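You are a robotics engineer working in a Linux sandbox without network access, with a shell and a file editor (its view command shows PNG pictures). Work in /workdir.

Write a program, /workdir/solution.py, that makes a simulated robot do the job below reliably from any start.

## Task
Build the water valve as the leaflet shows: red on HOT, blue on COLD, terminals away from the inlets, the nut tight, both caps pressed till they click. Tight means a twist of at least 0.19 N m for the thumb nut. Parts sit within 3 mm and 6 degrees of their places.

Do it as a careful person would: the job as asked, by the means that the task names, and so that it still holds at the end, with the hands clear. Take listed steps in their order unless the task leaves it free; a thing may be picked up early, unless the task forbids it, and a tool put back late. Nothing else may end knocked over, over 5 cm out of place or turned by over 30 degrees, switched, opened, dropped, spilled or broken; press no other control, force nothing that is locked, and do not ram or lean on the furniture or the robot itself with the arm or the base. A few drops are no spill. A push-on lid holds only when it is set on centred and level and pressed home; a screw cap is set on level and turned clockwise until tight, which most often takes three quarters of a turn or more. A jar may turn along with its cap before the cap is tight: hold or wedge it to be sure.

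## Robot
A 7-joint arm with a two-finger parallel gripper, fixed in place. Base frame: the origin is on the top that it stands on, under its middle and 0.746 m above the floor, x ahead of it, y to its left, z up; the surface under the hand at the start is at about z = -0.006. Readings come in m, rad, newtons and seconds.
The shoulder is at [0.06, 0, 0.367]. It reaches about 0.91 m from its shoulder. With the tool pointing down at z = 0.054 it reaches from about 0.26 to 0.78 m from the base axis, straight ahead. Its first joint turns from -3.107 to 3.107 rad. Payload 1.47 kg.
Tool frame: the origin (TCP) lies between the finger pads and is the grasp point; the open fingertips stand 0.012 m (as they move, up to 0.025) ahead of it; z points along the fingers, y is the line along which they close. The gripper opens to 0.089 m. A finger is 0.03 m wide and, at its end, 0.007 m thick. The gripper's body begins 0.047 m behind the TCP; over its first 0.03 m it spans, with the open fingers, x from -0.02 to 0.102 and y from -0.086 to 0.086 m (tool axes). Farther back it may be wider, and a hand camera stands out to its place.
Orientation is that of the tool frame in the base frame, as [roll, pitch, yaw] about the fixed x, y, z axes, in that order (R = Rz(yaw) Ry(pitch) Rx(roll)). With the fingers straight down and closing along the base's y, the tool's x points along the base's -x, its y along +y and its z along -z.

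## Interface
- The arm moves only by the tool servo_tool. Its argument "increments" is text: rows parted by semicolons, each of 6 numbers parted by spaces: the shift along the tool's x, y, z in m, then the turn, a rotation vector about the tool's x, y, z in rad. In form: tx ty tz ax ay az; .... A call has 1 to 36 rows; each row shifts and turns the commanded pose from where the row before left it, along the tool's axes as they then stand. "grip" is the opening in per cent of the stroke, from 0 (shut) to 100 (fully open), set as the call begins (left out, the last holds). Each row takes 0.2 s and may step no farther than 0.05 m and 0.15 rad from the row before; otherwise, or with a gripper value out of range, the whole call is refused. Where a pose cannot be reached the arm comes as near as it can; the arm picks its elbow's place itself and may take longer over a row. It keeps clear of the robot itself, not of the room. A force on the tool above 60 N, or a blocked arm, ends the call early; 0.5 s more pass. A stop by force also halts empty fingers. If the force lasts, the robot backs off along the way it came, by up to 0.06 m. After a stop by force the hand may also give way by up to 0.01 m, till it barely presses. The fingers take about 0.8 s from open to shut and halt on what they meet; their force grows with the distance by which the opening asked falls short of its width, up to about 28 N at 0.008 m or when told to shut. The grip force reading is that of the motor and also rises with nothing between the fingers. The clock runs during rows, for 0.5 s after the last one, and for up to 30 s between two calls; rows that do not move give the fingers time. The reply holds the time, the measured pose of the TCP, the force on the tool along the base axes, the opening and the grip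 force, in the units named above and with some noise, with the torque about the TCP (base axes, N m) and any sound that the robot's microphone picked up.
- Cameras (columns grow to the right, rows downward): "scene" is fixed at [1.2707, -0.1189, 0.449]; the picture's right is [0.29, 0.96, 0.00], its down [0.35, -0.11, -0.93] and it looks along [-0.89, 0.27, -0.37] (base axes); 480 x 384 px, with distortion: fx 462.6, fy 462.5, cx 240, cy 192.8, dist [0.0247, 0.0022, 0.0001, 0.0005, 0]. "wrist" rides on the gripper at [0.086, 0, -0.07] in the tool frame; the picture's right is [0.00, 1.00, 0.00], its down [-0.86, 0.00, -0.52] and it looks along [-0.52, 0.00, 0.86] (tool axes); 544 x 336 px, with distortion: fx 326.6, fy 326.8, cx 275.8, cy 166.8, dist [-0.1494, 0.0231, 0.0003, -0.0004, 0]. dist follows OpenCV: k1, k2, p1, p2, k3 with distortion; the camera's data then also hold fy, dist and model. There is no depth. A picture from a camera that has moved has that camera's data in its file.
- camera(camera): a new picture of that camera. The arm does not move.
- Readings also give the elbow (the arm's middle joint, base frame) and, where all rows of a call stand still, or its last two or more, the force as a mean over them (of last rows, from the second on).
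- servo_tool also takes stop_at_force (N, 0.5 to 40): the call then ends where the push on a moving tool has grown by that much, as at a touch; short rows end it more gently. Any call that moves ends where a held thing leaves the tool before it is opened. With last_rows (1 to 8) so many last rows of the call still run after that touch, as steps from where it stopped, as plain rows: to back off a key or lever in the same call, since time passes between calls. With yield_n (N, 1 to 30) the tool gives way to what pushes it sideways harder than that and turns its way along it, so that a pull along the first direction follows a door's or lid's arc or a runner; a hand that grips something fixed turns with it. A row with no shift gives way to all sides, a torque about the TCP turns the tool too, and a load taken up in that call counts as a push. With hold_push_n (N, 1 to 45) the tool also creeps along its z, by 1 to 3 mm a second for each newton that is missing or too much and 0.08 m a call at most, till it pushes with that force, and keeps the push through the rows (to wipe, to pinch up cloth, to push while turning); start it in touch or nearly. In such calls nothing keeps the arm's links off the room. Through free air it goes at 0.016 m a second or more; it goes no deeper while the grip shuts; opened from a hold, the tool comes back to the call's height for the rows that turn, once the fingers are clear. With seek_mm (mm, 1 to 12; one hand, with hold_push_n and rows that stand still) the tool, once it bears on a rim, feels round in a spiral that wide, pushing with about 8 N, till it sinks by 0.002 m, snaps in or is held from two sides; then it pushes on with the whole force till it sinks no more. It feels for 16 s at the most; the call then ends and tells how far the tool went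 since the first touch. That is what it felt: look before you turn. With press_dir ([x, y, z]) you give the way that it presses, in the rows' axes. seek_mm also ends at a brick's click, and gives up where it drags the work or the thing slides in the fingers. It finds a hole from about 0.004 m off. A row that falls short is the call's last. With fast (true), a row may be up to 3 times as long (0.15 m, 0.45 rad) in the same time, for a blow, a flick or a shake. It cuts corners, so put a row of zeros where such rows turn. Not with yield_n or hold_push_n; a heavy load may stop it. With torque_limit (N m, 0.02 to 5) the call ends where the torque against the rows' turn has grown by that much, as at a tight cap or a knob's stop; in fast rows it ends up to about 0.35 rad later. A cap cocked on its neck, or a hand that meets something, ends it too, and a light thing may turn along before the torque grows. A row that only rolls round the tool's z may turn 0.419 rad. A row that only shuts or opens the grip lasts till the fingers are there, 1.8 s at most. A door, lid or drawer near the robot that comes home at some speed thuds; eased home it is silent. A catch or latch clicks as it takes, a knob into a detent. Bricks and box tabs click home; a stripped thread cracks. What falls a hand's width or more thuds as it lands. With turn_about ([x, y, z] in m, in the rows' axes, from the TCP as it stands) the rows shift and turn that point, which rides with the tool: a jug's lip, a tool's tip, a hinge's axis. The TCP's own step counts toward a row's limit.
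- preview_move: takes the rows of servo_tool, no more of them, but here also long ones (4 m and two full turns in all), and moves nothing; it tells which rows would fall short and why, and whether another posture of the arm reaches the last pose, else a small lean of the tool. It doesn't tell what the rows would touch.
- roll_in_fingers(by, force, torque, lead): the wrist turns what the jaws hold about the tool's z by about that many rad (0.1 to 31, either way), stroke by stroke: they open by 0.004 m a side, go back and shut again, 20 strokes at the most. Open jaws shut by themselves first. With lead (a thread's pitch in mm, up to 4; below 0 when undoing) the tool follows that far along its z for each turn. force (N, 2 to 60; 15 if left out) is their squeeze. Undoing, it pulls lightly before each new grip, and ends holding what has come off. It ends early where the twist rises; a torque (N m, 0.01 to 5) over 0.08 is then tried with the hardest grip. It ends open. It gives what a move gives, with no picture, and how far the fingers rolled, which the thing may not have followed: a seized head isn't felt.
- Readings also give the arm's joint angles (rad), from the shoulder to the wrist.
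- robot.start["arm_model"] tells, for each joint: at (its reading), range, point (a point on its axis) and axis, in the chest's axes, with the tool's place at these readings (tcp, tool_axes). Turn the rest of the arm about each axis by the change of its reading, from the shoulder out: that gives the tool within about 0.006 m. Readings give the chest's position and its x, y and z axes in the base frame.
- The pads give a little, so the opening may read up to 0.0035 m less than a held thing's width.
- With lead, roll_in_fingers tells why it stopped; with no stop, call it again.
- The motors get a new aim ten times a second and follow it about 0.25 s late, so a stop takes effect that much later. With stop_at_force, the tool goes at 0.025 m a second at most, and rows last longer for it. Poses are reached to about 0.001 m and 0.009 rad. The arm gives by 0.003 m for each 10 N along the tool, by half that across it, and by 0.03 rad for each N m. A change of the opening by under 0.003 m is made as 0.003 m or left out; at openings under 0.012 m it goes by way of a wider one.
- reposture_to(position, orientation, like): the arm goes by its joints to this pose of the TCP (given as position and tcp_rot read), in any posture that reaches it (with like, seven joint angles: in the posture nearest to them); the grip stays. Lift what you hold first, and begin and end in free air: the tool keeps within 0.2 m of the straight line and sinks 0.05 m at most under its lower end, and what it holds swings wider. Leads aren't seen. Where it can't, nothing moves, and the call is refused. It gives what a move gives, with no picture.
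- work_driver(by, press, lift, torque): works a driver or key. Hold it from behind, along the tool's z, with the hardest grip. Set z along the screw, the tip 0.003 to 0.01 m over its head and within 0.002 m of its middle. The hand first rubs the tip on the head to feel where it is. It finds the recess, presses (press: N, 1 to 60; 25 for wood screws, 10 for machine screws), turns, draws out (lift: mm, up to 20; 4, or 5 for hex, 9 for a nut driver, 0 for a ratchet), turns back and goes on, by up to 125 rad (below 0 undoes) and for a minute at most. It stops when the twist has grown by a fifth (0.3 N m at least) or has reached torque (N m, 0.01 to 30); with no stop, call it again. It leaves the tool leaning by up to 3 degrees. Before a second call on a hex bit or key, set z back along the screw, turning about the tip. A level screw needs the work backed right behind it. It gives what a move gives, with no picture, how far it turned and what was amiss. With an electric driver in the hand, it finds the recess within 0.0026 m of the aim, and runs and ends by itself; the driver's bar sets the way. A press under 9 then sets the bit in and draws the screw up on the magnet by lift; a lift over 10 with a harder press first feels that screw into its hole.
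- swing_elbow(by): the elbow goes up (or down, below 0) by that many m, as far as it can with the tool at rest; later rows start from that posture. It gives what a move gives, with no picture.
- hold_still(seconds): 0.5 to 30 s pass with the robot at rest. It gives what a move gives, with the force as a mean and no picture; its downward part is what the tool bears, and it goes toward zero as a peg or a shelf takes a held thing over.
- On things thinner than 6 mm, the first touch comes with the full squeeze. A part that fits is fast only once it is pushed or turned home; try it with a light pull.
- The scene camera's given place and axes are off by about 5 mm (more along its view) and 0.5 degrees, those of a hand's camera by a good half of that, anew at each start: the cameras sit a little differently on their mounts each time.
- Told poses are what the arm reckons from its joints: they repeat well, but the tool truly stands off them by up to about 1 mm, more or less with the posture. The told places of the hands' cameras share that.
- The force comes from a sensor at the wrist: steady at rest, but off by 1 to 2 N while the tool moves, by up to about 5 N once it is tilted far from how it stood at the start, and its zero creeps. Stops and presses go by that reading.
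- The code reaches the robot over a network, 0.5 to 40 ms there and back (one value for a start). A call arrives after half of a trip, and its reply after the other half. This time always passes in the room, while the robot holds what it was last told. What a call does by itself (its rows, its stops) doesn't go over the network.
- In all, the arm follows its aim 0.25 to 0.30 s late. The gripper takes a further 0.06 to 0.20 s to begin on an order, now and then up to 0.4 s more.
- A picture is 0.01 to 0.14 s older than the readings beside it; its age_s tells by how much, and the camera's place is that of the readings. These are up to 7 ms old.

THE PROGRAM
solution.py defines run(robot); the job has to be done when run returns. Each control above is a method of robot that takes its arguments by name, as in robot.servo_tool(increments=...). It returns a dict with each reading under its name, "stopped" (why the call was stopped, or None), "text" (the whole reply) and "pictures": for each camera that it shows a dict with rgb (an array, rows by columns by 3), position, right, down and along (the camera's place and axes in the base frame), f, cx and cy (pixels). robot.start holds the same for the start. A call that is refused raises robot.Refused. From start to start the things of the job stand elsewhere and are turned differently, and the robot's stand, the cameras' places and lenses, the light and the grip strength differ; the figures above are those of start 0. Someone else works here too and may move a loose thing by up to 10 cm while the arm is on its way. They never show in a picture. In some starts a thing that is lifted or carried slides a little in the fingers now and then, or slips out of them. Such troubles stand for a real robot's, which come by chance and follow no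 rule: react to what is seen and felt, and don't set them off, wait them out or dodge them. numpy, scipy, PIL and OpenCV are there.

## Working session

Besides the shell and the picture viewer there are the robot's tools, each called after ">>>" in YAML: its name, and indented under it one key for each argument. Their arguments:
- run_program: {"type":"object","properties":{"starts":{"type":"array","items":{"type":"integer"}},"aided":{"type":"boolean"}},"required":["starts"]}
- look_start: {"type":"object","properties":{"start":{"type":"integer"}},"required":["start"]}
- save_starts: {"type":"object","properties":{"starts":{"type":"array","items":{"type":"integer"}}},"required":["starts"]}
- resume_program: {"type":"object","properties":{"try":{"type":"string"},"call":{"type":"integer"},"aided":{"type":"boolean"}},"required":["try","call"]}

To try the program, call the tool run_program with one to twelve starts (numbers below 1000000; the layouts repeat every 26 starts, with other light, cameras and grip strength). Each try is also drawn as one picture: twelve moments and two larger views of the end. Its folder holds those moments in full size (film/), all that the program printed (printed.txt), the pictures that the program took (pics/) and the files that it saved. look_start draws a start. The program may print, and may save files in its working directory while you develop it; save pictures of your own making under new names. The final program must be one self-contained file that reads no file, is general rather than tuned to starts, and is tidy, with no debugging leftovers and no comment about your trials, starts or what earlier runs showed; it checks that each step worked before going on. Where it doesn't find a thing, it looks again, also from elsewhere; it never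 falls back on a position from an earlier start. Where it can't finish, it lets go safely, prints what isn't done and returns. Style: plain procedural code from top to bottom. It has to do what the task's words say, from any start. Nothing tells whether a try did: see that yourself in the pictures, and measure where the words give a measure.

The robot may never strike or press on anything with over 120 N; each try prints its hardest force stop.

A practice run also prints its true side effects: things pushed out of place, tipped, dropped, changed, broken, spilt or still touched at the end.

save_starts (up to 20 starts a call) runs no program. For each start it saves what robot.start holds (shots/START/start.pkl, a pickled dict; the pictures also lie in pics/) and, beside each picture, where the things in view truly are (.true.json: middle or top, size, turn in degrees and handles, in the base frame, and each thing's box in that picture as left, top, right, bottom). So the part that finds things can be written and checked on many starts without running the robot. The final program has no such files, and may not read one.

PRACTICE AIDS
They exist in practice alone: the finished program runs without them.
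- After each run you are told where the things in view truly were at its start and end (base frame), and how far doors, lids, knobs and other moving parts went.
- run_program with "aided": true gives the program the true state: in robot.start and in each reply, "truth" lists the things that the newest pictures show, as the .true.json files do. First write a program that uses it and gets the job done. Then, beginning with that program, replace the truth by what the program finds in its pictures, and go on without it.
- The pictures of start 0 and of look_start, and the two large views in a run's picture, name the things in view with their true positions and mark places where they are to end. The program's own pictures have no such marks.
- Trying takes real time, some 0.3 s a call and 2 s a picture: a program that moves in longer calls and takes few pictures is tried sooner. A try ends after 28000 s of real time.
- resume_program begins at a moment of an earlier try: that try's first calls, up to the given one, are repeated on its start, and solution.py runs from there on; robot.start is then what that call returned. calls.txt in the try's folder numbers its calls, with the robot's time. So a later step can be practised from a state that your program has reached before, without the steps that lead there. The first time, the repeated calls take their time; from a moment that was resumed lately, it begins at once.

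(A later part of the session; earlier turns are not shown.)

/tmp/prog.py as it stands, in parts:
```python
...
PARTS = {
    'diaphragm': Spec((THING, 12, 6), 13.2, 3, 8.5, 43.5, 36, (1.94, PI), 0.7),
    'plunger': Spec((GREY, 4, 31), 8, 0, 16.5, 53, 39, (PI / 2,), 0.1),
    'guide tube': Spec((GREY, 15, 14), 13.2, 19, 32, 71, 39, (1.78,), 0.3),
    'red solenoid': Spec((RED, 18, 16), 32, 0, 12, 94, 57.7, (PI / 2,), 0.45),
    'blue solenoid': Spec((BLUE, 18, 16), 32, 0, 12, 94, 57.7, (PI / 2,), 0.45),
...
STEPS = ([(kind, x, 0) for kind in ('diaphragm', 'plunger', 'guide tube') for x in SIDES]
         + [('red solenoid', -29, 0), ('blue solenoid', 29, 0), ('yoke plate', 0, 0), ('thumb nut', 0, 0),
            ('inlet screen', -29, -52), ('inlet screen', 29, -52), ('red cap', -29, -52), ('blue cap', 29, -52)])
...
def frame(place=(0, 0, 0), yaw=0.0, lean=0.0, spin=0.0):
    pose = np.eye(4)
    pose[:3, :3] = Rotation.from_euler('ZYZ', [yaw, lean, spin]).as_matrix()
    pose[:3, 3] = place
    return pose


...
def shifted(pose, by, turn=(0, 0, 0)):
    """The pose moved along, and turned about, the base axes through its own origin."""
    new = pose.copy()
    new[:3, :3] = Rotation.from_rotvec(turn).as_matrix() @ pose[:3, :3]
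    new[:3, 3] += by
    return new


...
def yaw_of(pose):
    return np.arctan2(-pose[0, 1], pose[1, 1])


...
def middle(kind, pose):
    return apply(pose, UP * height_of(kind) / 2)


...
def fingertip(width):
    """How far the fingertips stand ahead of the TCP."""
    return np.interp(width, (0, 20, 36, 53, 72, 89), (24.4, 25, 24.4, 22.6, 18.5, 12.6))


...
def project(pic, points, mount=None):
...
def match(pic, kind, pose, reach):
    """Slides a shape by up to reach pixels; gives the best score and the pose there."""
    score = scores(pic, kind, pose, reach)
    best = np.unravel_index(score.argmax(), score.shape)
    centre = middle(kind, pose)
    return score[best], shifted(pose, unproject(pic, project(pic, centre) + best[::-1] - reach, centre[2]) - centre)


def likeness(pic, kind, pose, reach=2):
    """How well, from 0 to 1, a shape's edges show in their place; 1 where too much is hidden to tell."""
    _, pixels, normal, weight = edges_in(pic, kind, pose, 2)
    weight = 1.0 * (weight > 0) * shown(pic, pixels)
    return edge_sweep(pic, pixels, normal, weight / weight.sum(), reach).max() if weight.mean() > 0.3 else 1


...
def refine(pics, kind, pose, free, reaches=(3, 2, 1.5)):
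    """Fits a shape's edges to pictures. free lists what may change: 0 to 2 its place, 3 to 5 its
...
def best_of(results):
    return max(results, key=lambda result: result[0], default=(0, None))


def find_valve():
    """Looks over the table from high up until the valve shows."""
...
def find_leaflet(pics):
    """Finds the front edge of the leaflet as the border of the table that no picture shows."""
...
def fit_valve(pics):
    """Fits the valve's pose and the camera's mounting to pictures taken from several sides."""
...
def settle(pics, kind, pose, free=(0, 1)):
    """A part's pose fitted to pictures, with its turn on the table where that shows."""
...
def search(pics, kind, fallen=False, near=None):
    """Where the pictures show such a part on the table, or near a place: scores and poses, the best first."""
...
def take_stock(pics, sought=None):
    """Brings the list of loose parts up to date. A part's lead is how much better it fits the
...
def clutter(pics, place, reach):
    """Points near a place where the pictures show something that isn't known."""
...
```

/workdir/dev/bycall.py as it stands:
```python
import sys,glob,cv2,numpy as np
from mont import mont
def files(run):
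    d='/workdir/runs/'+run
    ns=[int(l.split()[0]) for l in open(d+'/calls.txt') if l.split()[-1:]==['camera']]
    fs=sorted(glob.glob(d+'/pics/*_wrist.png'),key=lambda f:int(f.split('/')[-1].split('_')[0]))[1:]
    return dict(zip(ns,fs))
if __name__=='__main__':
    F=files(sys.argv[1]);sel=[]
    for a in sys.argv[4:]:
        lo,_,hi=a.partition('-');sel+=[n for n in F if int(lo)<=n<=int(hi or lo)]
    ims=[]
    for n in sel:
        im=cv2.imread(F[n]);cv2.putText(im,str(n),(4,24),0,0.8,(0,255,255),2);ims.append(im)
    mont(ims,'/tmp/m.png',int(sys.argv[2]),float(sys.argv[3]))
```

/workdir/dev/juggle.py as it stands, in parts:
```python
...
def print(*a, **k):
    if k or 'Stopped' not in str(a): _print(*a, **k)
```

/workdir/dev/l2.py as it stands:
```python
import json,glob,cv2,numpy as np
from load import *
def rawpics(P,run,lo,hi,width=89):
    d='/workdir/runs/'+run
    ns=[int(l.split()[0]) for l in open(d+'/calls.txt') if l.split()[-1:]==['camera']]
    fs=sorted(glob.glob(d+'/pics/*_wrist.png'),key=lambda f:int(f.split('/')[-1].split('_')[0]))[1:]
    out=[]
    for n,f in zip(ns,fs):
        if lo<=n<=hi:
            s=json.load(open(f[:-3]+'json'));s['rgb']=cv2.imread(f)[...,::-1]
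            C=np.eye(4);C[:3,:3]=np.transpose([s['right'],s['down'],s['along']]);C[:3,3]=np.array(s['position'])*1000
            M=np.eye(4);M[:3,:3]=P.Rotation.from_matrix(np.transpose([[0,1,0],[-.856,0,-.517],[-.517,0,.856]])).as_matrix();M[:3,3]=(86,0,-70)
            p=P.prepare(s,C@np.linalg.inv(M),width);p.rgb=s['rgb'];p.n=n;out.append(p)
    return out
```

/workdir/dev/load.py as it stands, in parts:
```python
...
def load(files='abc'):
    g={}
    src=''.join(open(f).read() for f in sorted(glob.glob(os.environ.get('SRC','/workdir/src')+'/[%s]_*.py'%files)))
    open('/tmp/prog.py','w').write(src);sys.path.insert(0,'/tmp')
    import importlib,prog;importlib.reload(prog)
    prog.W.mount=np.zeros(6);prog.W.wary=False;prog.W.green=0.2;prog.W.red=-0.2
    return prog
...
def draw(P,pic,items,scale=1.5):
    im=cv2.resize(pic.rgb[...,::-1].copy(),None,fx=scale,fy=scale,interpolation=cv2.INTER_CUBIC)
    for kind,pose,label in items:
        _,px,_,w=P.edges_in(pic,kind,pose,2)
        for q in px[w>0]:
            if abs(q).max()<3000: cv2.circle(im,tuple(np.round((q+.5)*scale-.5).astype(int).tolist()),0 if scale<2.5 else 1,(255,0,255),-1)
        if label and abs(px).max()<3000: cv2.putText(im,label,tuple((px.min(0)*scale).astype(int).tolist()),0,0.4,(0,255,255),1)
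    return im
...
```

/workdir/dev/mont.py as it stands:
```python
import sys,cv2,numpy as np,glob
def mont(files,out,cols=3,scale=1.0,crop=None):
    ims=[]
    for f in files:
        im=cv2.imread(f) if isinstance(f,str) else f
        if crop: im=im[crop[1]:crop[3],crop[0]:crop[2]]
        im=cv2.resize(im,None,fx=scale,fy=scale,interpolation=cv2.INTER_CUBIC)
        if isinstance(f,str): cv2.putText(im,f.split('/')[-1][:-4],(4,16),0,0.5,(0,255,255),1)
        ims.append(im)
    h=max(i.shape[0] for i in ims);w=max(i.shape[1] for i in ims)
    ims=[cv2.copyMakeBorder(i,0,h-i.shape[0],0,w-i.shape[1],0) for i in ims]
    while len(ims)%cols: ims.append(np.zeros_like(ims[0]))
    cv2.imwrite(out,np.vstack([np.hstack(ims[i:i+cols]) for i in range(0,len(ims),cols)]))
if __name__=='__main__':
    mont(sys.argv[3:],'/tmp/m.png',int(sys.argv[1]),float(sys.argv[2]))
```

View /tmp/m.png

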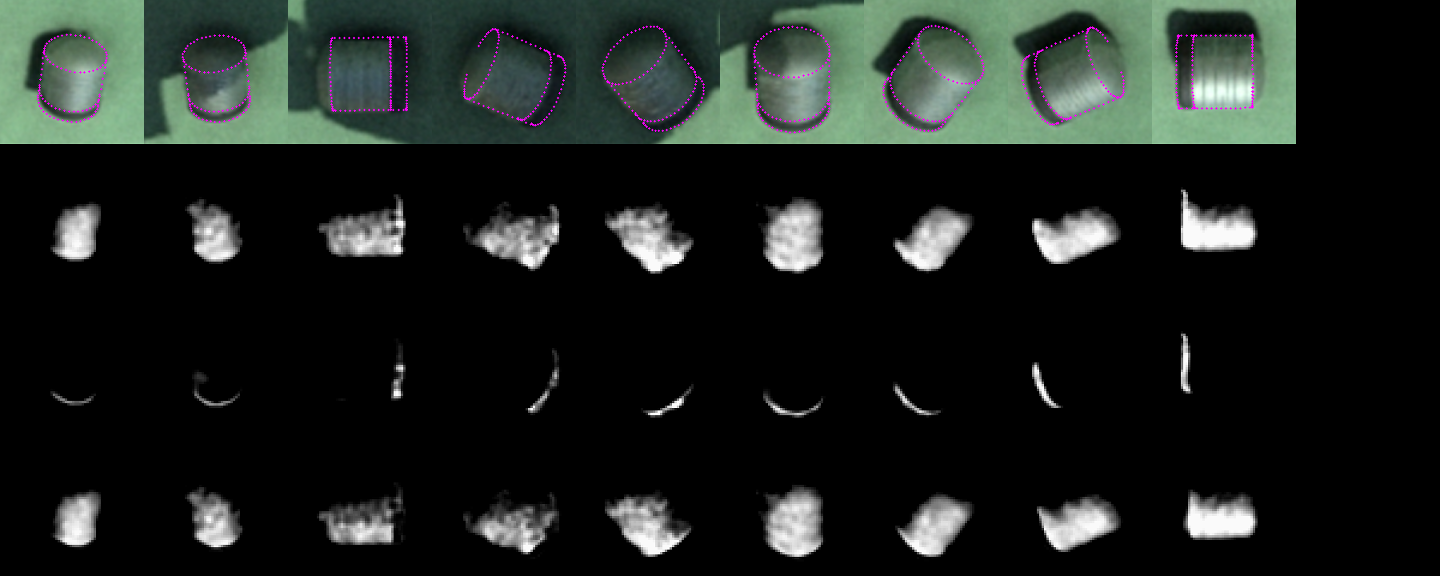

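View /workdir/runs/033_start96/film.png

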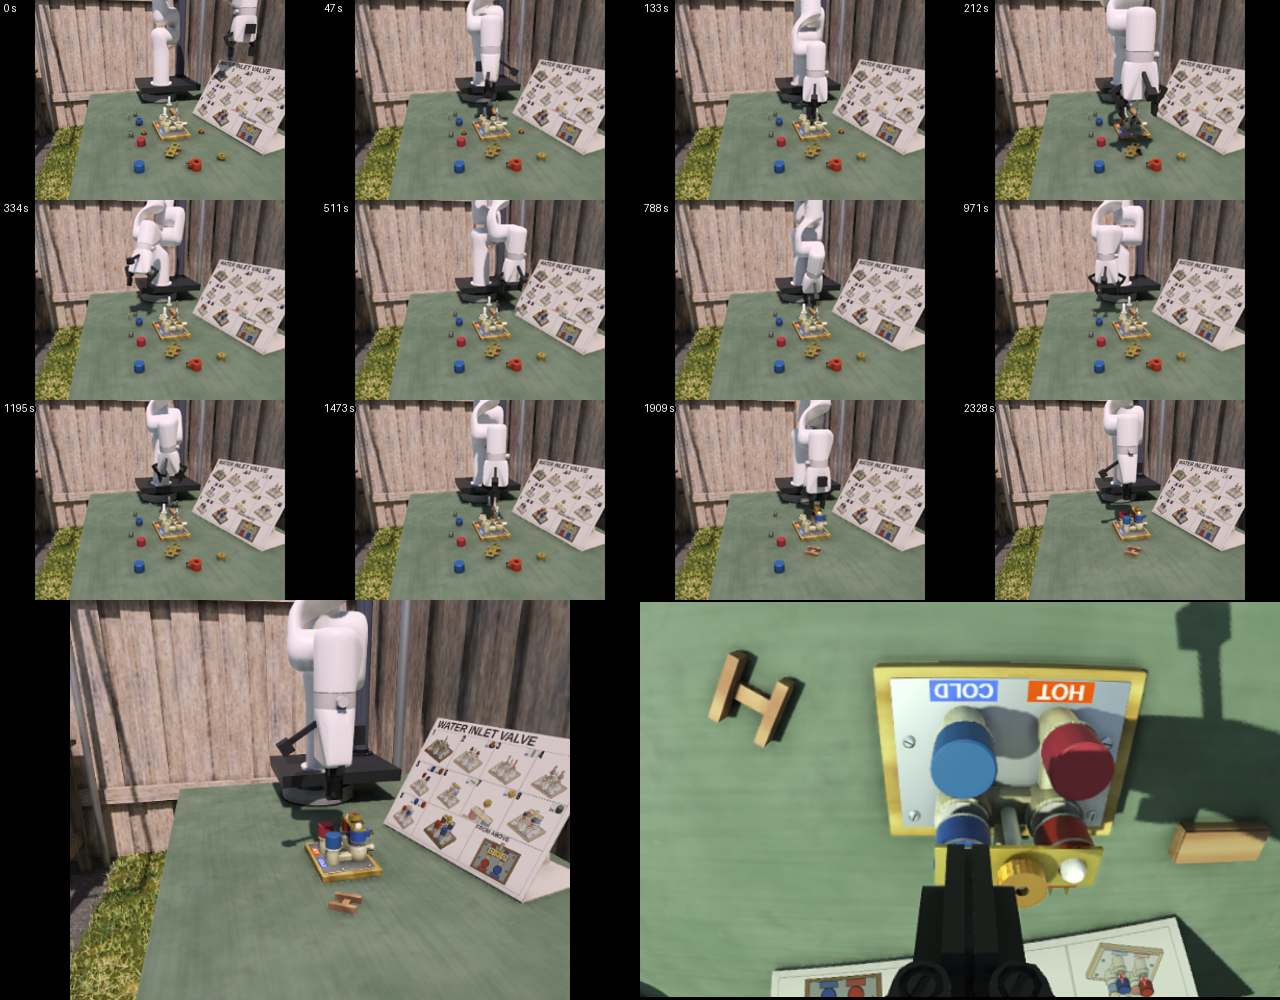

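View /workdir/runs/033_start97/film.png

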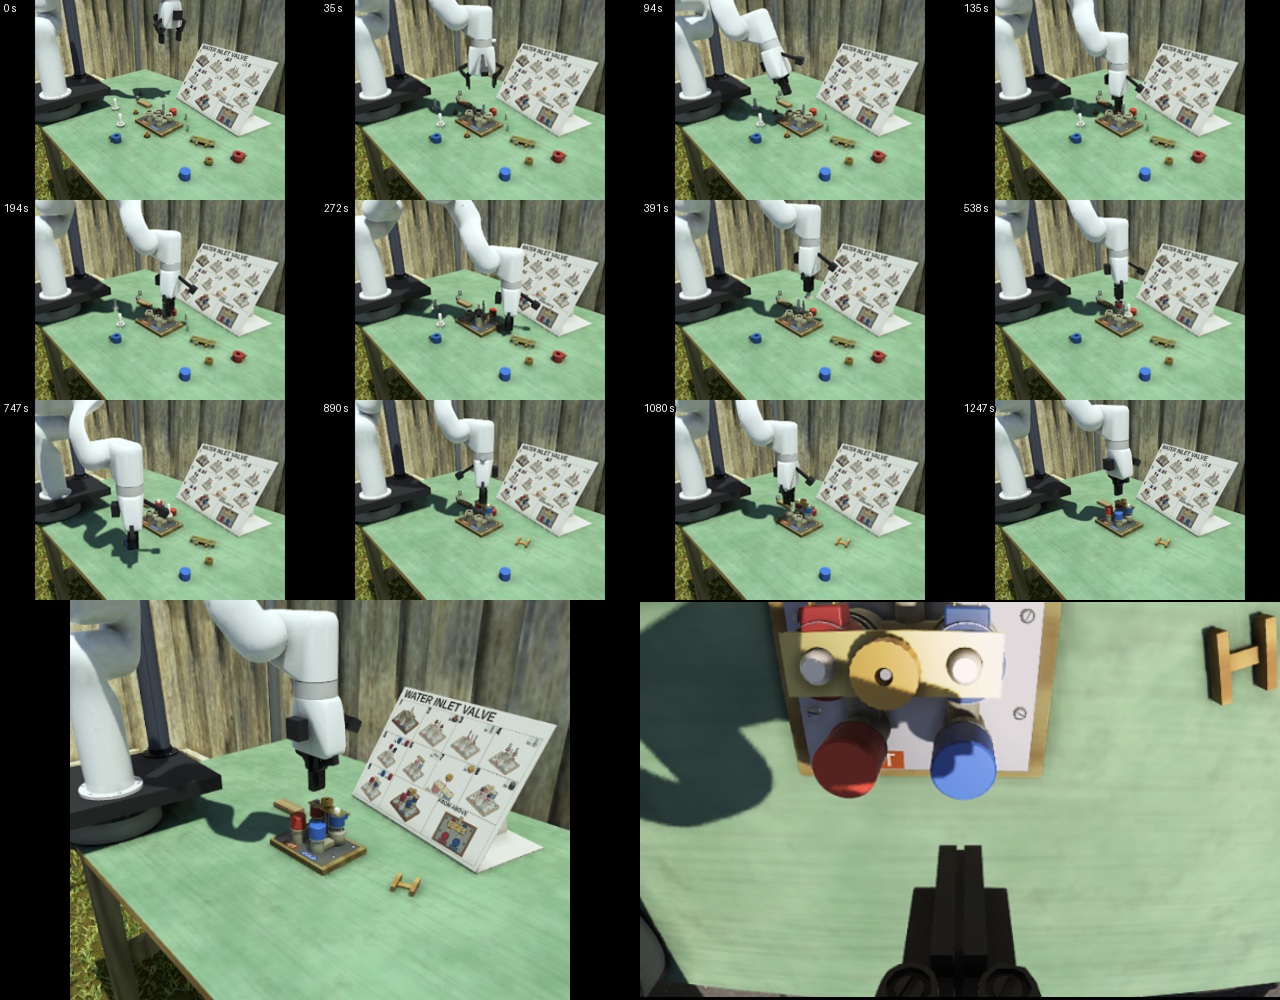

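```bash
cd /workdir/dev; cat > low.py <<'EOF'
import sys,json
from bycall import files
run=sys.argv[1];F=files(run);T={int(l.split()[0]):float(l.split()[1]) for l in open('/workdir/runs/'+run+'/calls.txt') if l[0].isdigit()}
out=[]
for n,f in F.items():
    s=json.load(open(f[:-3]+'json'));p=s['position']
    if p[2]<float(sys.argv[2]): out.append('%d@%ds(%d,%d,%d)'%(n,T[n],p[0]*1000,p[1]*1000,p[2]*1000))
print(' '.join(out))
EOF
python3 low.py 033_start96 0.16; echo; python3 low.py 033_start97 0.16; cat ev3.py | head -40
```

```text
75@107s(552,-200,127) 78@110s(552,-200,102) 107@152s(608,75,126) 110@156s(607,75,100) 117@166s(585,-60,157) 178@242s(573,-251,157) 182@246s(717,-251,156) 186@251s(789,-126,157) 190@255s(717,-2,157) 194@260s(574,-2,157) 208@280s(590,-217,156) 212@284s(732,-216,157) 216@289s(804,-92,156) 220@293s(733,31,158) 224@298s(590,31,157) 263@351s(383,-272,141) 266@354s(383,-272,108) 324@432s(287,-28,156) 329@436s(312,14,157) 334@440s(321,63,156) 339@444s(312,111,157) 344@448s(203,204,156) 359@468s(135,-190,157) 363@473s(207,-314,157) 367@477s(350,-314,157) 371@482s(422,-190,157) 375@486s(350,-65,156) 379@491s(207,-65,157) 403@521s(316,-111,156) 408@525s(366,-56,156) 413@529s(382,15,157) 417@533s(358,86,156) 491@626s(599,92,157) 496@631s(661,53,157) 500@635s(736,49,157) 504@639s(802,83,157) 508@644s(842,145,157) 513@650s(846,220,156) 522@666s(771,122,117) 526@670s(771,122,96) 541@691s(583,97,156) 546@695s(647,60,156) 550@699s(721,59,157) 554@703s(786,97,157) 558@707s(823,160,157) 592@755s(288,-28,156) 597@759s(312,14,156) 602@763s(322,62,157) 607@767s(313,112,157) 612@771s(202,204,156) 622@788s(286,18,81) 625@791s(273,19,53) 641@808s(286,11,157) 646@812s(279,60,156) 661@831s(135,-190,157) 665@835s(207,-314,157) 669@840s(350,-314,156) 673@844s(422,-189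,157) 677@848s(351,-65,157) 681@853s(206,-66,157) 715@899s(287,-28,157) 720@903s(312,15,156) 725@907s(321,63,157) 730@911s(311,112,157) 735@915s(203,204,156) 750@935s(135,-190,157) 754@939s(207,-314,157) 758@944s(350,-314,157) 762@948s(422,-189,156) 766@952s(349,-65,157) 770@957s(207,-65,157) 808@1002s(290,-27,157) 813@1006s(315,14,156) 818@1010s(323,63,156) 823@1013s(315,112,157) 828@1018s(206,204,157) 924@1131s(572,-237,157) 928@1136s(714,-241,156) 932@1140s(789,-119,157) 936@1145s(722,6,157) 940@1149s(578,10,157) 974@1189s(309,-111,157) 979@1193s(362,-59,157) 984@1197s(382,12,157) 988@1201s(362,84,157) 1039@1262s(287,-28,156) 1044@1266s(312,13,156) 1049@1270s(321,63,156) 1054@1274s(312,111,157) 1059@1278s(202,204,157) 1069@1293s(283,46,80) 1072@1297s(269,44,54) 1088@1313s(311,14,157) 1093@1317s(320,63,157) 1098@1321s(311,111,156) 1103@1325s(201,204,156) 1113@1338s(303,86,117) 1116@1342s(291,83,77) 1143@1380s(248,-331,157) 1147@1385s(319,-455,158) 1151@1389s(463,-456,157) 1155@1394s(535,-331,157) 1159@1398s(462,-207,157) 1163@1403s(319,-207,157) 1168@1414s(450,-401,142) 1171@1418s(450,-401,110) 1203@1463s(363,-52,126) 1235@1508s(316,-34,112) 1238@1513s(281,-21,59) 1269@1557s(432,-360,125) 1298@1603s(807,12,134) 1301@1607s(807,12,104) 1340@1668s(450,-155,136) 1343@1671s(450,-155,105) 1382@1725s(678,-123,125) 1385@1728s(678,-123,100) 1387@1730s(678,-123,100) 1415@1770s(798,45,127) 1418@1773s(798,45,98) 1436@1794s(640,-79,156) 1440@1798s(782,-79,156) 1444@1803s(854,45,156) 1448@1809s(783,169,156) 1452@1813s(639,168,157) 1457@1823s(798,45,126) 1460@1827s(798,45,98) 1509@2155s(339,-238,128) 1512@2158s(339,-238,103) 1541@2199s(560,-268,130) 1544@2202s(559,-268,105) 1575@2244s(640,-226,135) 1578@2247s(640,-226,100) 1608@2292s(790,-253,135) 1611@2296s(790,-253,100)

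75@110s(491,261,126) 78@113s(491,262,102) 127@178s(313,340,128) 130@182s(313,340,102) 137@194s(506,356,159) 159@223s(493,466,141) 162@227s(492,466,108) 191@267s(580,402,142) 194@271s(579,402,109) 224@314s(253,238,128) 258@381s(380,207,126) 293@436s(769,384,130) 313@465s(783,371,152) 316@469s(788,374,116) 344@511s(622,96,136) 347@514s(621,96,105) 386@574s(420,187,133) 389@578s(420,187,101) 405@605s(369,21,132) 408@609s(369,21,101) 424@634s(420,188,132) 427@638s(420,188,101) 443@665s(371,21,136) 462@693s(473,130,132) 465@696s(473,130,101) 491@736s(588,149,136) 494@740s(588,149,105) 533@795s(645,347,126) 536@799s(645,347,102) 538@800s(645,347,102) 570@842s(770,288,128) 573@845s(770,288,100) 616@1055s(85,495,130) 619@1059s(85,495,105) 650@1106s(201,413,126) 653@1109s(202,413,101) 684@1154s(383,476,135) 687@1158s(383,476,100) 719@1208s(770,171,137) 722@1212s(770,172,101)
# end discrimination by summed edge evidence
from ev import *
def evid(pics,kind,pose,base=0.3):
    t=0
    for pic in pics:
        _,px,nr,w=P.edges_in(pic,kind,pose,2);w=1.0*(w>0)*P.shown(pic,px)
        t+=P.edge_sweep(pic,px,nr,w,1).max()-base*w.sum()
    return t
def ring(pics,pose,z,r):
    o=[]
    for pic in pics:
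        e=P.local(pose,pic.told[:3,3]);f=(e[2]-z)*(1 if z>0 else -1)/np.linalg.norm(e)
        if f<0.35: continue
        ps=P.refine([pic],kind,pose,(0,1),(2,1.5))
        c=P.circle(0,0,z,r,60);px,ah=P.project(pic,P.apply(ps,[c[:,:3],c[:,:3]+.1*c[:,3:]]));n=(ah-px)[:,::-1]*(1,-1);n/=np.linalg.norm(n,axis=1)[:,None]
        o.append(P.edge_sweep(pic,px,n,np.full(60,1/60),0).max())
    return np.mean(o) if o else np.nan
for name,kind,H,rs in (('red dust cap','red cap',25.6,(13.5,)),('blue dust cap','blue cap',25.6,(13.5,)),('red solenoid','red solenoid',26,(6.5,7,7.5,8,8.5,9)),('blue solenoid','blue solenoid',26,(6.5,7,7.5,8,8.5,9))):
  print(kind)
  for k,pics,W.mount,W.table in sorted(cases(name,7),key=lambda c:c[0][2]):
    r=best(kind,k,pics,10<k[2]<170)
    r=[x for x in r if x[1][2,2]>-.9];pose=P.best_of(r)[1]
    if 'sol' in kind: pose=P.best_of(P.match(pics[-1],kind,x[1],18) for x in r)[1]
    pose=P.settle(pics,kind,pose,(0,1,2));fl=pose@P.frame((0,0,H),0,np.pi)
    print(' ',k[0][-7:],k[2],np.array([np.mean([P.match(p,kind,q,1)[0] for p in pics]) for q in (pose,fl)]),np.array([evid(pics,kind,q) for q in (pose,fl)]).round(),'top',np.array([ring(pics,pose,H,x) for x in rs]),'foot',np.array([ring(pics,pose,0,x) for x in rs]) if 10<k[2]<170 else '')
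```

```bash
cd /workdir/dev; python3 bycall.py 033_start97 4 0.65 375-494
```

```text
(no output)
```

View /tmp/m.png

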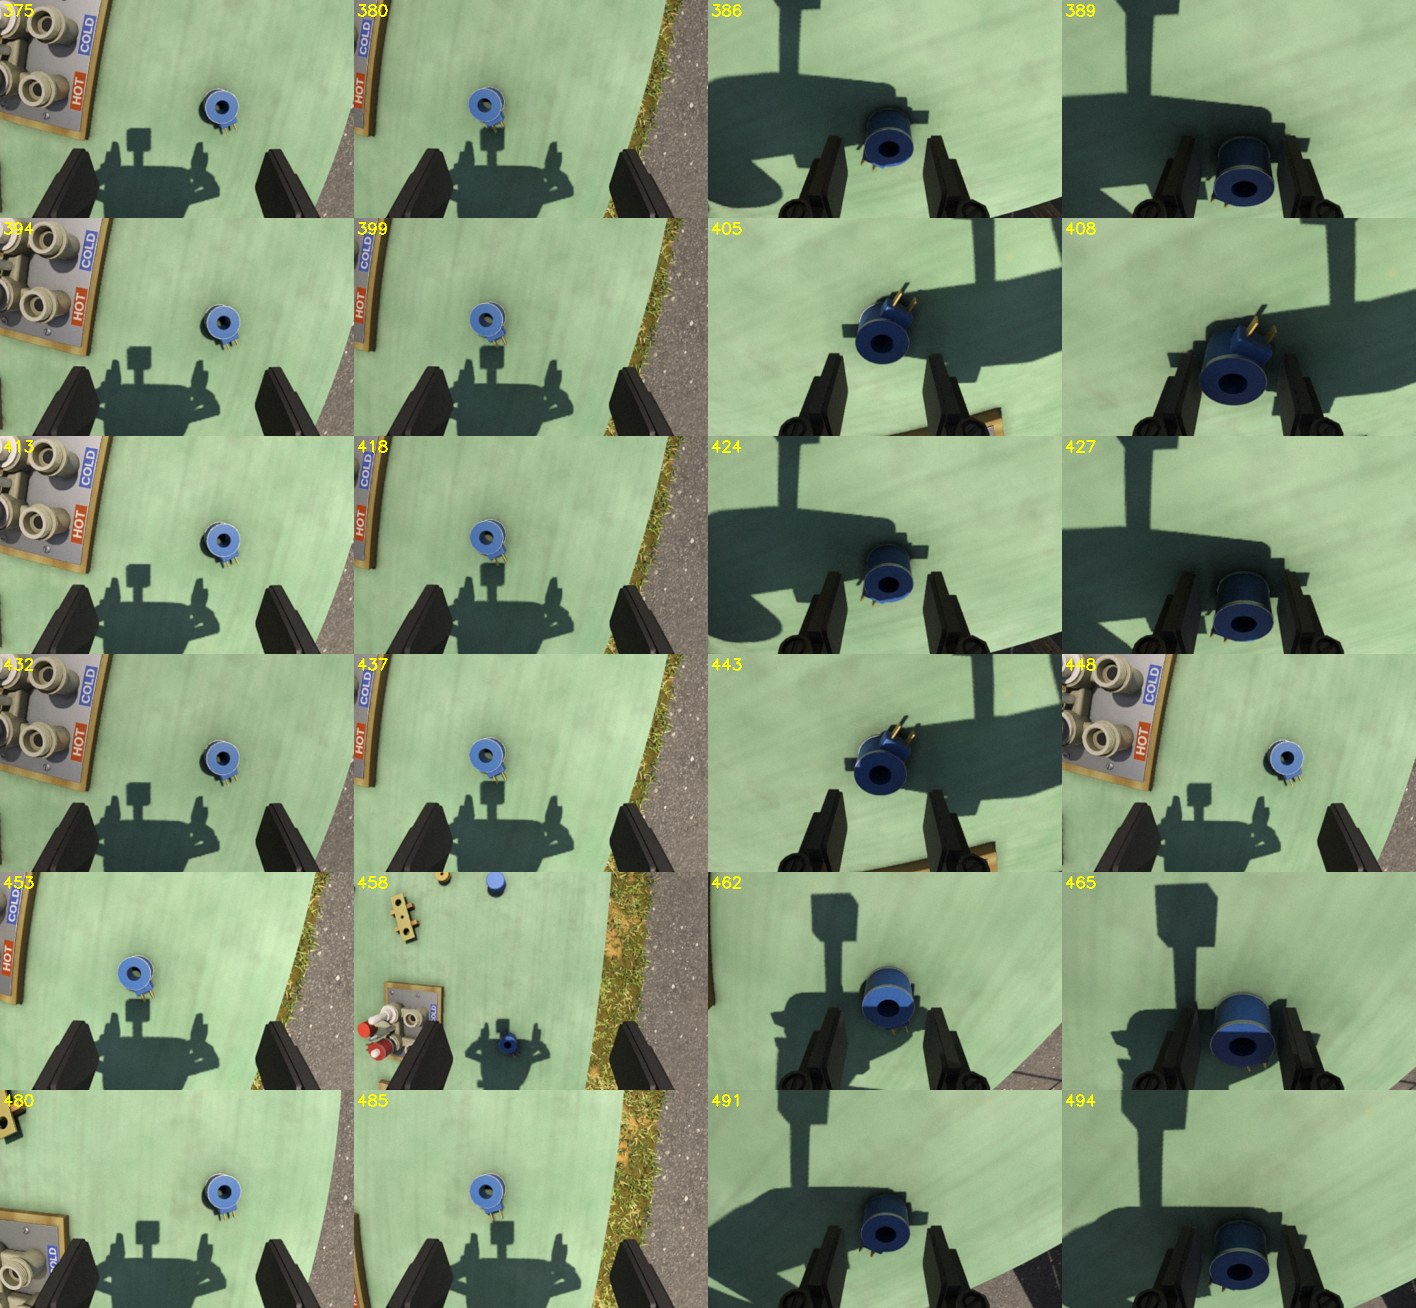

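```bash
cd /workdir/dev; cat > su.py <<'EOF'
from l2 import *
from mont import mont
def setup(run,table=None,files='abcdefg',stock=True):
    P=load(files);W=P.W
    vars(W).update(mount=np.zeros(6), table=-6.0, green=0.2, red=-0.2, leaflet=None,heard='', held=None, misses=[], loose=[], fitted=[], astray=set(), wary=False)
    early=rawpics(P,run,0,72);it=iter(early);pf=P.picture_from
    P.picture_from=lambda pose:next(it);P.find_valve();P.picture_from=pf
    close=[p for p in early if p.told[2,3]<340 and abs(p.told[2,2]+0.856)<0.02]
    P.fit_valve(close)
    if table is None:
        lows=[p for p in rawpics(P,run,72,82)];table=min(p.told[2,3] for p in lows)-70-8.5-P.fingertip(13.2)
    W.table=table
    W.valve=P.refine(close,'valve',P.shifted(W.valve,(table-W.valve[2,3])*P.UP),(0,1,5,6,7,8,9,10,11),(3,2,1.5))
    first=[p for p in early if p.n<=close[-1].n]
    P.find_leaflet(first);W.overview=first
    if stock: P.take_stock(first);W.fixtures=P.KDTree(P.clutter(first,W.valve[:3,3],500))
    print('valve',W.valve[:3,3],np.degrees(P.yaw_of(W.valve)),'mount',W.mount)
    return P,W
def fitted(P,n): P.W.fitted=[(k,P.W.valve@P.frame((x,y,P.PARTS[k].seat))) for k,x,y in P.STEPS[:n]]
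def crop(P,p,items,place,r=30,sc=3):
    x,y=np.rint(P.project(p,place)).astype(int)
    im=cv2.copyMakeBorder(draw(P,p,items,sc),sc*r,sc*r,sc*r,sc*r,0)[max(sc*y,0):sc*y+2*sc*r,max(sc*x,0):sc*x+2*sc*r].copy()
    cv2.putText(im,str(p.n),(2,12),0,0.45,(0,255,255),1);return im
EOF
cat > q3.py <<'EOF'
from su import *
P,W=setup('033_start97');fitted(P,7)
pics={p.n:p for p in rawpics(P,'033_start97',375,494,45)}
kind='blue solenoid';ims=[]
for a,b,cs in ((375,380,(386,389)),(394,399,(405,408)),(413,418,(424,427)),(432,437,(443,)),(480,485,(491,494))):
    s,pose=P.best_of(P.search([pics[a],pics[b]],kind));p2=P.settle([pics[a],pics[b]],kind,pose,(0,1,2))
    print(s,pose[:3,3],p2[:3,3])
    for c in cs:
        print('  ',c,[round(float(P.likeness(pics[c],kind,q,r)),2) for q in (p2,pose) for r in (2,4)],[round(float(P.match(pics[c],kind,q,2)[0]),2) for q in (p2,pose)], P.settle([pics[a],pics[b],pics[c]],kind,p2,(0,1,2))[:3,3])
        ims.append(crop(P,pics[c],[(kind,p2,'')],P.middle(kind,p2),85,2))
mont(ims,'/tmp/m.png',5,0.8)
EOF
time python3 q3.py
```

```text
valve 0.51
leaflet [ 70. 175.] -0.22
valve [393.85 316.13  -0.9 ] 4.3539091551212135 mount [ -0.01  -0.13   3.25  -3.27   9.26 -16.78]Traceback (most recent call last):
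  File "/workdir/dev/q3.py", line 6, in <module>
    s,pose=P.best_of(P.search([pics[a],pics[b]],kind));p2=P.settle([pics[a],pics[b]],kind,pose,(0,1,2))
                                                          ~~~~~~~~^^^^^^^^^^^^^^^^^^^^^^^^^^^^^^^^^^^^^
  File "/tmp/prog.py", line 819, in settle
    pose = refine(pics, kind, pose, free)
  File "/tmp/prog.py", line 454, in refine
    points, pixels, normal, weight = edges_in(pic, kind, pose, 2)
                                     ~~~~~~~~^^^^^^^^^^^^^^^^^^^^
  File "/tmp/prog.py", line 370, in edges_in
    pitch = spacing * np.linalg.norm(eye - pose[:3, 3]) / pic.focal[0]
                                           ~~~~^^^^^^^
TypeError: 'NoneType' object is not subscriptable

real	0m24.435s
user	0m25.859s
sys	0m0.204s
```

View /tmp/m.png

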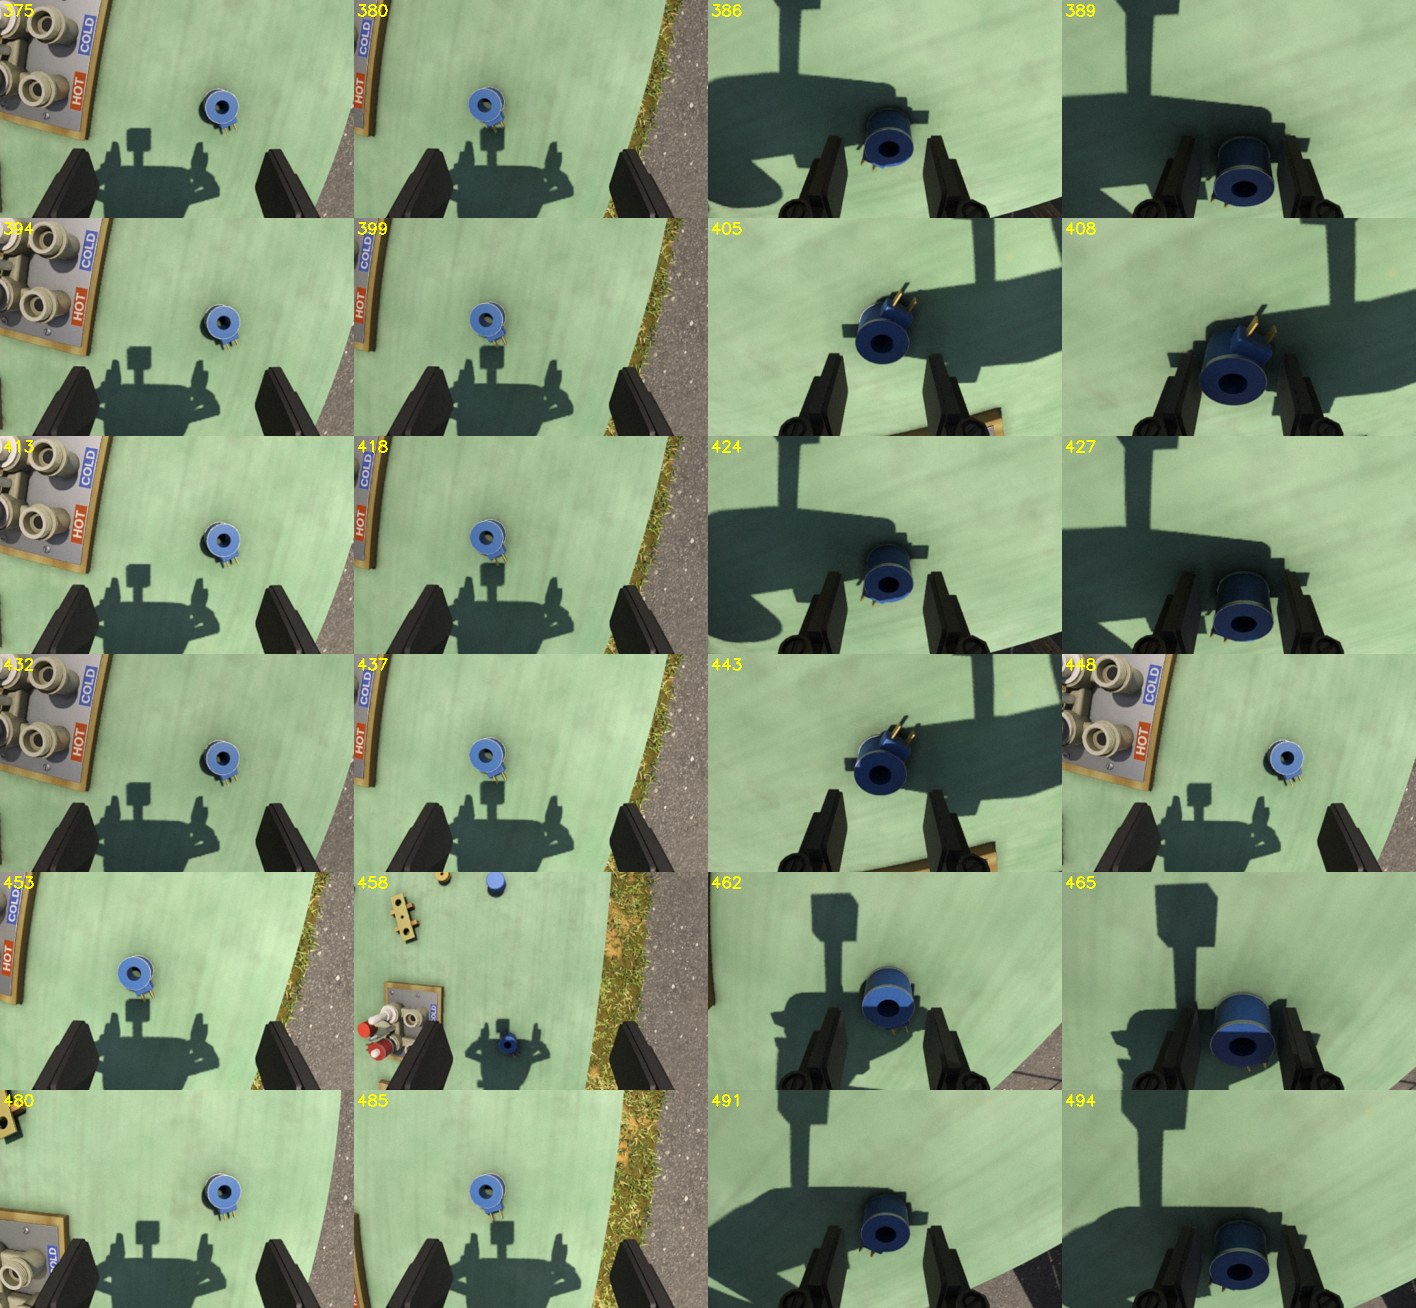

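```bash
cd /workdir/dev; sed -i "s/^pics=.*/pics={p.n:p for p in rawpics(P,'033_start97',375,494,89)};pics.update({p.n:p for p in rawpics(P,'033_start97',375,494,45) if p.told[2,3]<150})/" q3.py; time python3 q3.py
```

```text
valve 0.51
leaflet [ 70. 175.] -0.22
valve [393.85 316.13  -0.9 ] 4.3539091551212135 mount [ -0.01  -0.13   3.25  -3.27   9.26 -16.78]
0.66869557 [394.47  95.45  -0.9 ] [393.81  95.56  -3.98]
   386 [0.3, 0.56, 0.52, 0.66] [0.46, 0.61] [393.92  95.52  -3.59]
   389 [0.14, 0.22, 0.37, 0.64] [0.28, 0.48] [393.88  95.56  -3.94]
0.6486931 [394.46  95.7   -0.9 ] [393.77  95.61  -4.75]
   405 [0.34, 0.55, 0.47, 0.68] [0.47, 0.61] [393.72  95.56  -4.78]
   408 [0.17, 0.25, 0.22, 0.39] [0.33, 0.4] [393.78  95.59  -4.56]
0.6550087 [394.51  95.34  -0.9 ] [394.09  95.51  -3.99]
   424 [0.37, 0.63, 0.53, 0.7] [0.48, 0.66] [394.3   95.44  -3.27]
   427 [0.15, 0.26, 0.38, 0.58] [0.28, 0.51] [394.13  95.49  -3.81]
0.6462256 [393.03  96.54  -0.9 ] [394.07  95.96  -4.95]
   443 [0.33, 0.51, 0.23, 0.34] [0.45, 0.38] [394.18  95.91  -4.85]
0.67494774 [535.4   69.74  -0.9 ] [535.34  69.64  -1.25]
   491 [0.71, 0.71, 0.7, 0.7] [0.75, 0.74] [535.83  69.48  -1.26]
   494 [0.72, 0.73, 0.71, 0.71] [0.72, 0.78] [535.71  69.69  -0.72]
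real	0m35.381s
user	0m36.704s
sys	0m0.243s
```

```bash
cd /workdir/dev; cat zc.py; grep -n '#D' ../src/*.py | cut -c1-220; head -30 ../runs/029_start71/dev.txt
```

```text
# zc.py cols size R run:call[:name] ... crops round the valve (or named truth item)
from load import *
from mont import mont
P=load('abcdefg');W=P.W
cols,S,R=map(int,sys.argv[1:4]);ims=[]
for a in sys.argv[4:]:
    r,ns,*nm=a.split(':');lo,hi=(list(map(int,ns.split('-')))*2)[:2] if '-' in ns else (int(ns),int(ns))
    pics,_=loadrun(P,r.replace('/','_start'),hi,lambda n,s:lo<=n)
    for p in pics:
        c=P.apply(W.valve,(0,-30,30))
        if nm:
            cs=[np.array(t['centre'])*1000 for t in p.truth if nm[0] in t['name']]
            c=min(cs,key=lambda c:np.linalg.norm(P.project(p,c)-(272,190))) if cs else P.unproject(p,(272,190),W.table)
        px=P.project(p,c);k=S/2/(R*326/np.linalg.norm(c-p.told[:3,3]))
        im=cv2.warpAffine(p.rgb[...,::-1].copy(),np.array([[k,0,S/2-k*px[0]],[0,k,S/2-k*px[1]]]),(S,S),flags=cv2.INTER_CUBIC)
        im=(255*(im/255.)**0.8).astype(np.uint8);cv2.putText(im,'%s:%d'%(r,p.n),(2,14),0,.5,(0,255,255));ims.append(im)
mont(ims,'/tmp/m.png',cols)
../src/e_find.py:18:        print('valve', round(float(score), 2))  #D
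../src/e_find.py:54:    print('leaflet', between(W.valve, W.leaflet)[:2, 3].round(), round(yaw_of(between(W.valve, W.leaflet)), 2))  #D
../src/e_find.py:98:    print('measured', W.valve[:3, 3].round(1), round(yaw_of(W.valve), 3), 'mount', W.mount.round(1), 'rise', round(rise, 1), [round(float(match(pic, 'valve', W.valve, 0)[0]), 2) for pic in pics])  #D
../src/e_find.py:275:        print('    block', round(float(evidence), 2))  #D
../src/e_find.py:282:            print('    mouth', np.array([facing, radius]))  #D
../src/e_find.py:283:    print('  ends', round(float(evidence), 2))  #D
../src/e_find.py:295:    print('locate', kind, hunch.pose[:2, 3].round(), round(float(promise(hunch)), 2), part and np.array([*part.pose[:2, 3].round(), part.pose[2, 2], part.score, part.lead]))  #D
../src/e_find.py:305:    print('  round', len(pics), round(float(score), 2), pose is not None and pose[:3, 2:].T.ravel())  #D
../src/e_find.py:310:        print('  any', round(float(leaning_score), 2), leaning is not None and leaning[:3, 2:].T.ravel())  #D
../src/e_find.py:321:    print('on valve', kind, round(float(score), 2), pose is not None and between(W.valve, pose)[:3, 2:].T.ravel())  #D
../src/e_find.py:334:        print('  patch', local(W.valve, places[-1]).round(), votes.max().round(2))  #D
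../src/f_pick.py:141:    print('grasp', round(best.cost, 1), 'polar', polar(best.tool), 'grip', between(best.tool, part.pose)[:3, 3], 'yaw', round(yaw_of(between(part.pose, best.tool)), 2), np.array([best.width, best.ope
../src/f_pick.py:149:    print('  there', round(float(score), 2))  #D
../src/f_pick.py:180:    print('  held', between(W.tool, part.pose)[:3, 3], between(W.tool, pose)[:3, 3], between(W.tool, gripped)[:3, 3], np.round([yaw_of(between(part.pose, p)) for p in (pose, gripped)], 3), round(W.wi
../src/f_pick.py:229:    print('set down', spot.round(), polar(tool))  #D
../src/g_fit.py:21:        print('  refit', between(carried, seen)[:3, 2:].T.ravel(), np.array([likeness(pic, held.kind, pose, 1) for pose in (carried, seen)]))  #D
../src/g_fit.py:27:    print('  line up', polar(home), 'valve', valve[:3, 3] - W.valve[:3, 3], 'servo', W.aim[:3, 3] - W.tool[:3, 3], 'sag', np.array([likeness(pic, held.kind, shifted(carried, -sag * UP), 1) for sag in r
../src/g_fit.py:41:            print('  first', W.tool[:3, 3] - home[:3, 3])  #D
../src/g_fit.py:43:        print('  in', W.tool[:3, 3] - home[:3, 3], W.reply['contact_force'], W.reply.get('heard'))  #D
../src/g_fit.py:50:        print('  seek', W.tool[:3, 3] - home[:3, 3], W.reply['contact_force'], W.reply['stopped'], W.reply.get('heard'))  #D
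../src/g_fit.py:60:        print('  roll', local(W.valve, W.tool[:3, 3]), reply['fingers rolled'], reply['joint angles'][6], reply['stopped'], reply.get('heard'))  #D
../src/g_fit.py:87:            print('  press', W.reply['contact_force'], W.reply['stopped'], W.heard)  #D
../src/g_fit.py:93:    print('  eased', local(W.valve, W.tool[:3, 3]), W.reply['contact_force'])  #D
../src/g_fit.py:103:        print('  askew', round(np.degrees(askew), 1), round(float(agreement(pics, kind, part.pose, 4)), 2))  #D
../src/g_fit.py:133:    print('  top', W.tool[:3, 3] - top[:3, 3])  #D
../src/g_fit.py:136:        print('  rub', W.tool[:3, 3] - top[:3, 3], W.reply['stopped'])  #D
../src/g_fit.py:168:            print('SETBACK', why)  #D
../src/z_run.py:12:    print('fixtures', W.fixtures.n)  #D
#4 valve 0.59
#28 leaflet 0.82 [ 65. 175.] -0.22
#59 measured [393.3 317.4  -1.3] 0.071 mount [-0.7  1.2 -1.5 -3.2  7.  -3.8] rise 1.8 [0.64, 0.75, 0.62, 0.79, 0.63, 0.75, 0.64, 0.7, 0.57]
#59 leaflet 0.84 [ 65. 175.] -0.22
#61 fixtures 27539
#69 locate diaphragm [439. 200.] 0.85 [438.   200.     1.     0.92   0.33]
#69 grasp 0.7 polar [423.88   3.62  35.11   0.39   0.  ] grip [ 5.   -0.   33.29] yaw -2.27 [13.15 26.15] None 0
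#75   there 0.87
#78   there 0.78
#79   held [ 5.06  0.15 34.06] [ 4.77  0.42 36.57] [ 4.77 -0.02 36.57] [-0. -0.] 12.7
#85   line up [433.97   3.95  71.29  -0.39   0.  ] valve [0.37 0.11 0.89] servo [-0.37  0.15  0.39] sag [ 0.56  0.57  0.65  0.33  0.19  0.14 -0.05 -0.12]
#87   in [ 0.38 -0.11 -0.78] [-0.2, -0.6, 1.0] None
#91   top [ 0.04  0.09 -0.1 ]
#101 locate diaphragm [252. 271.] 0.83 [253.   272.     1.     0.91   0.39]
#101 grasp 0.6 polar [338.33   4.09  33.32  -0.08   0.  ] grip [-5.   -0.   33.29] yaw -2.27 [13.15 26.15] None 660
#107   there 0.9
#110   there 0.83
#111   held [-5.09 -0.15 33.57] [-5.18  0.01 34.62] [-5.18  0.02 34.62] [-0. -0.] 12.7
#117   line up [487.89   3.86  69.32  -0.3   -0.  ] valve [ 0.1  -0.05  0.57] servo [0.25 0.24 0.22] sag [1 1 1 1 1 1 1 1]
#119   in [-0.    0.07 -0.4 ] [0.0, -0.1, 0.9] None
#123   top [ 0.39  0.15 -0.2 ]
#133 locate plunger [508. 346.] 0.79 [508.   346.     1.     0.81   0.81]
#133   ends 0.7
#133 grasp 0.6 polar [560.58   3.8   40.52   0.04   0.  ] grip [ 5.    0.   41.14] yaw -2.44 [ 7.97 20.97] None 574
#139   there 0.74
#142   there 0.73
#143   held [ 5.09  0.05 41.5 ] [ 5.25  0.24 41.32] [ 5.25  0.01 41.32] [-0. -0.] 8.1
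#149   line up [433.52   3.95  79.04  -0.39   0.  ] valve [ 0.21 -0.05  0.62] servo [-0.08 -0.18  0.54] sag [1 1 1 1 1 1 1 1]
#151   in [ 0.04  0.41 -0.9 ] [0.4, -0.1, 0.4] None
#155   top [ 0.44  0.49 -0.4 ]
```

```bash
cd /workdir/dev; python3 bycall.py 033_start96 4 0.65 4-28 263 266 522 526 622 625 1113 1116 1168 1171 1235
```

```text
(no output)
```

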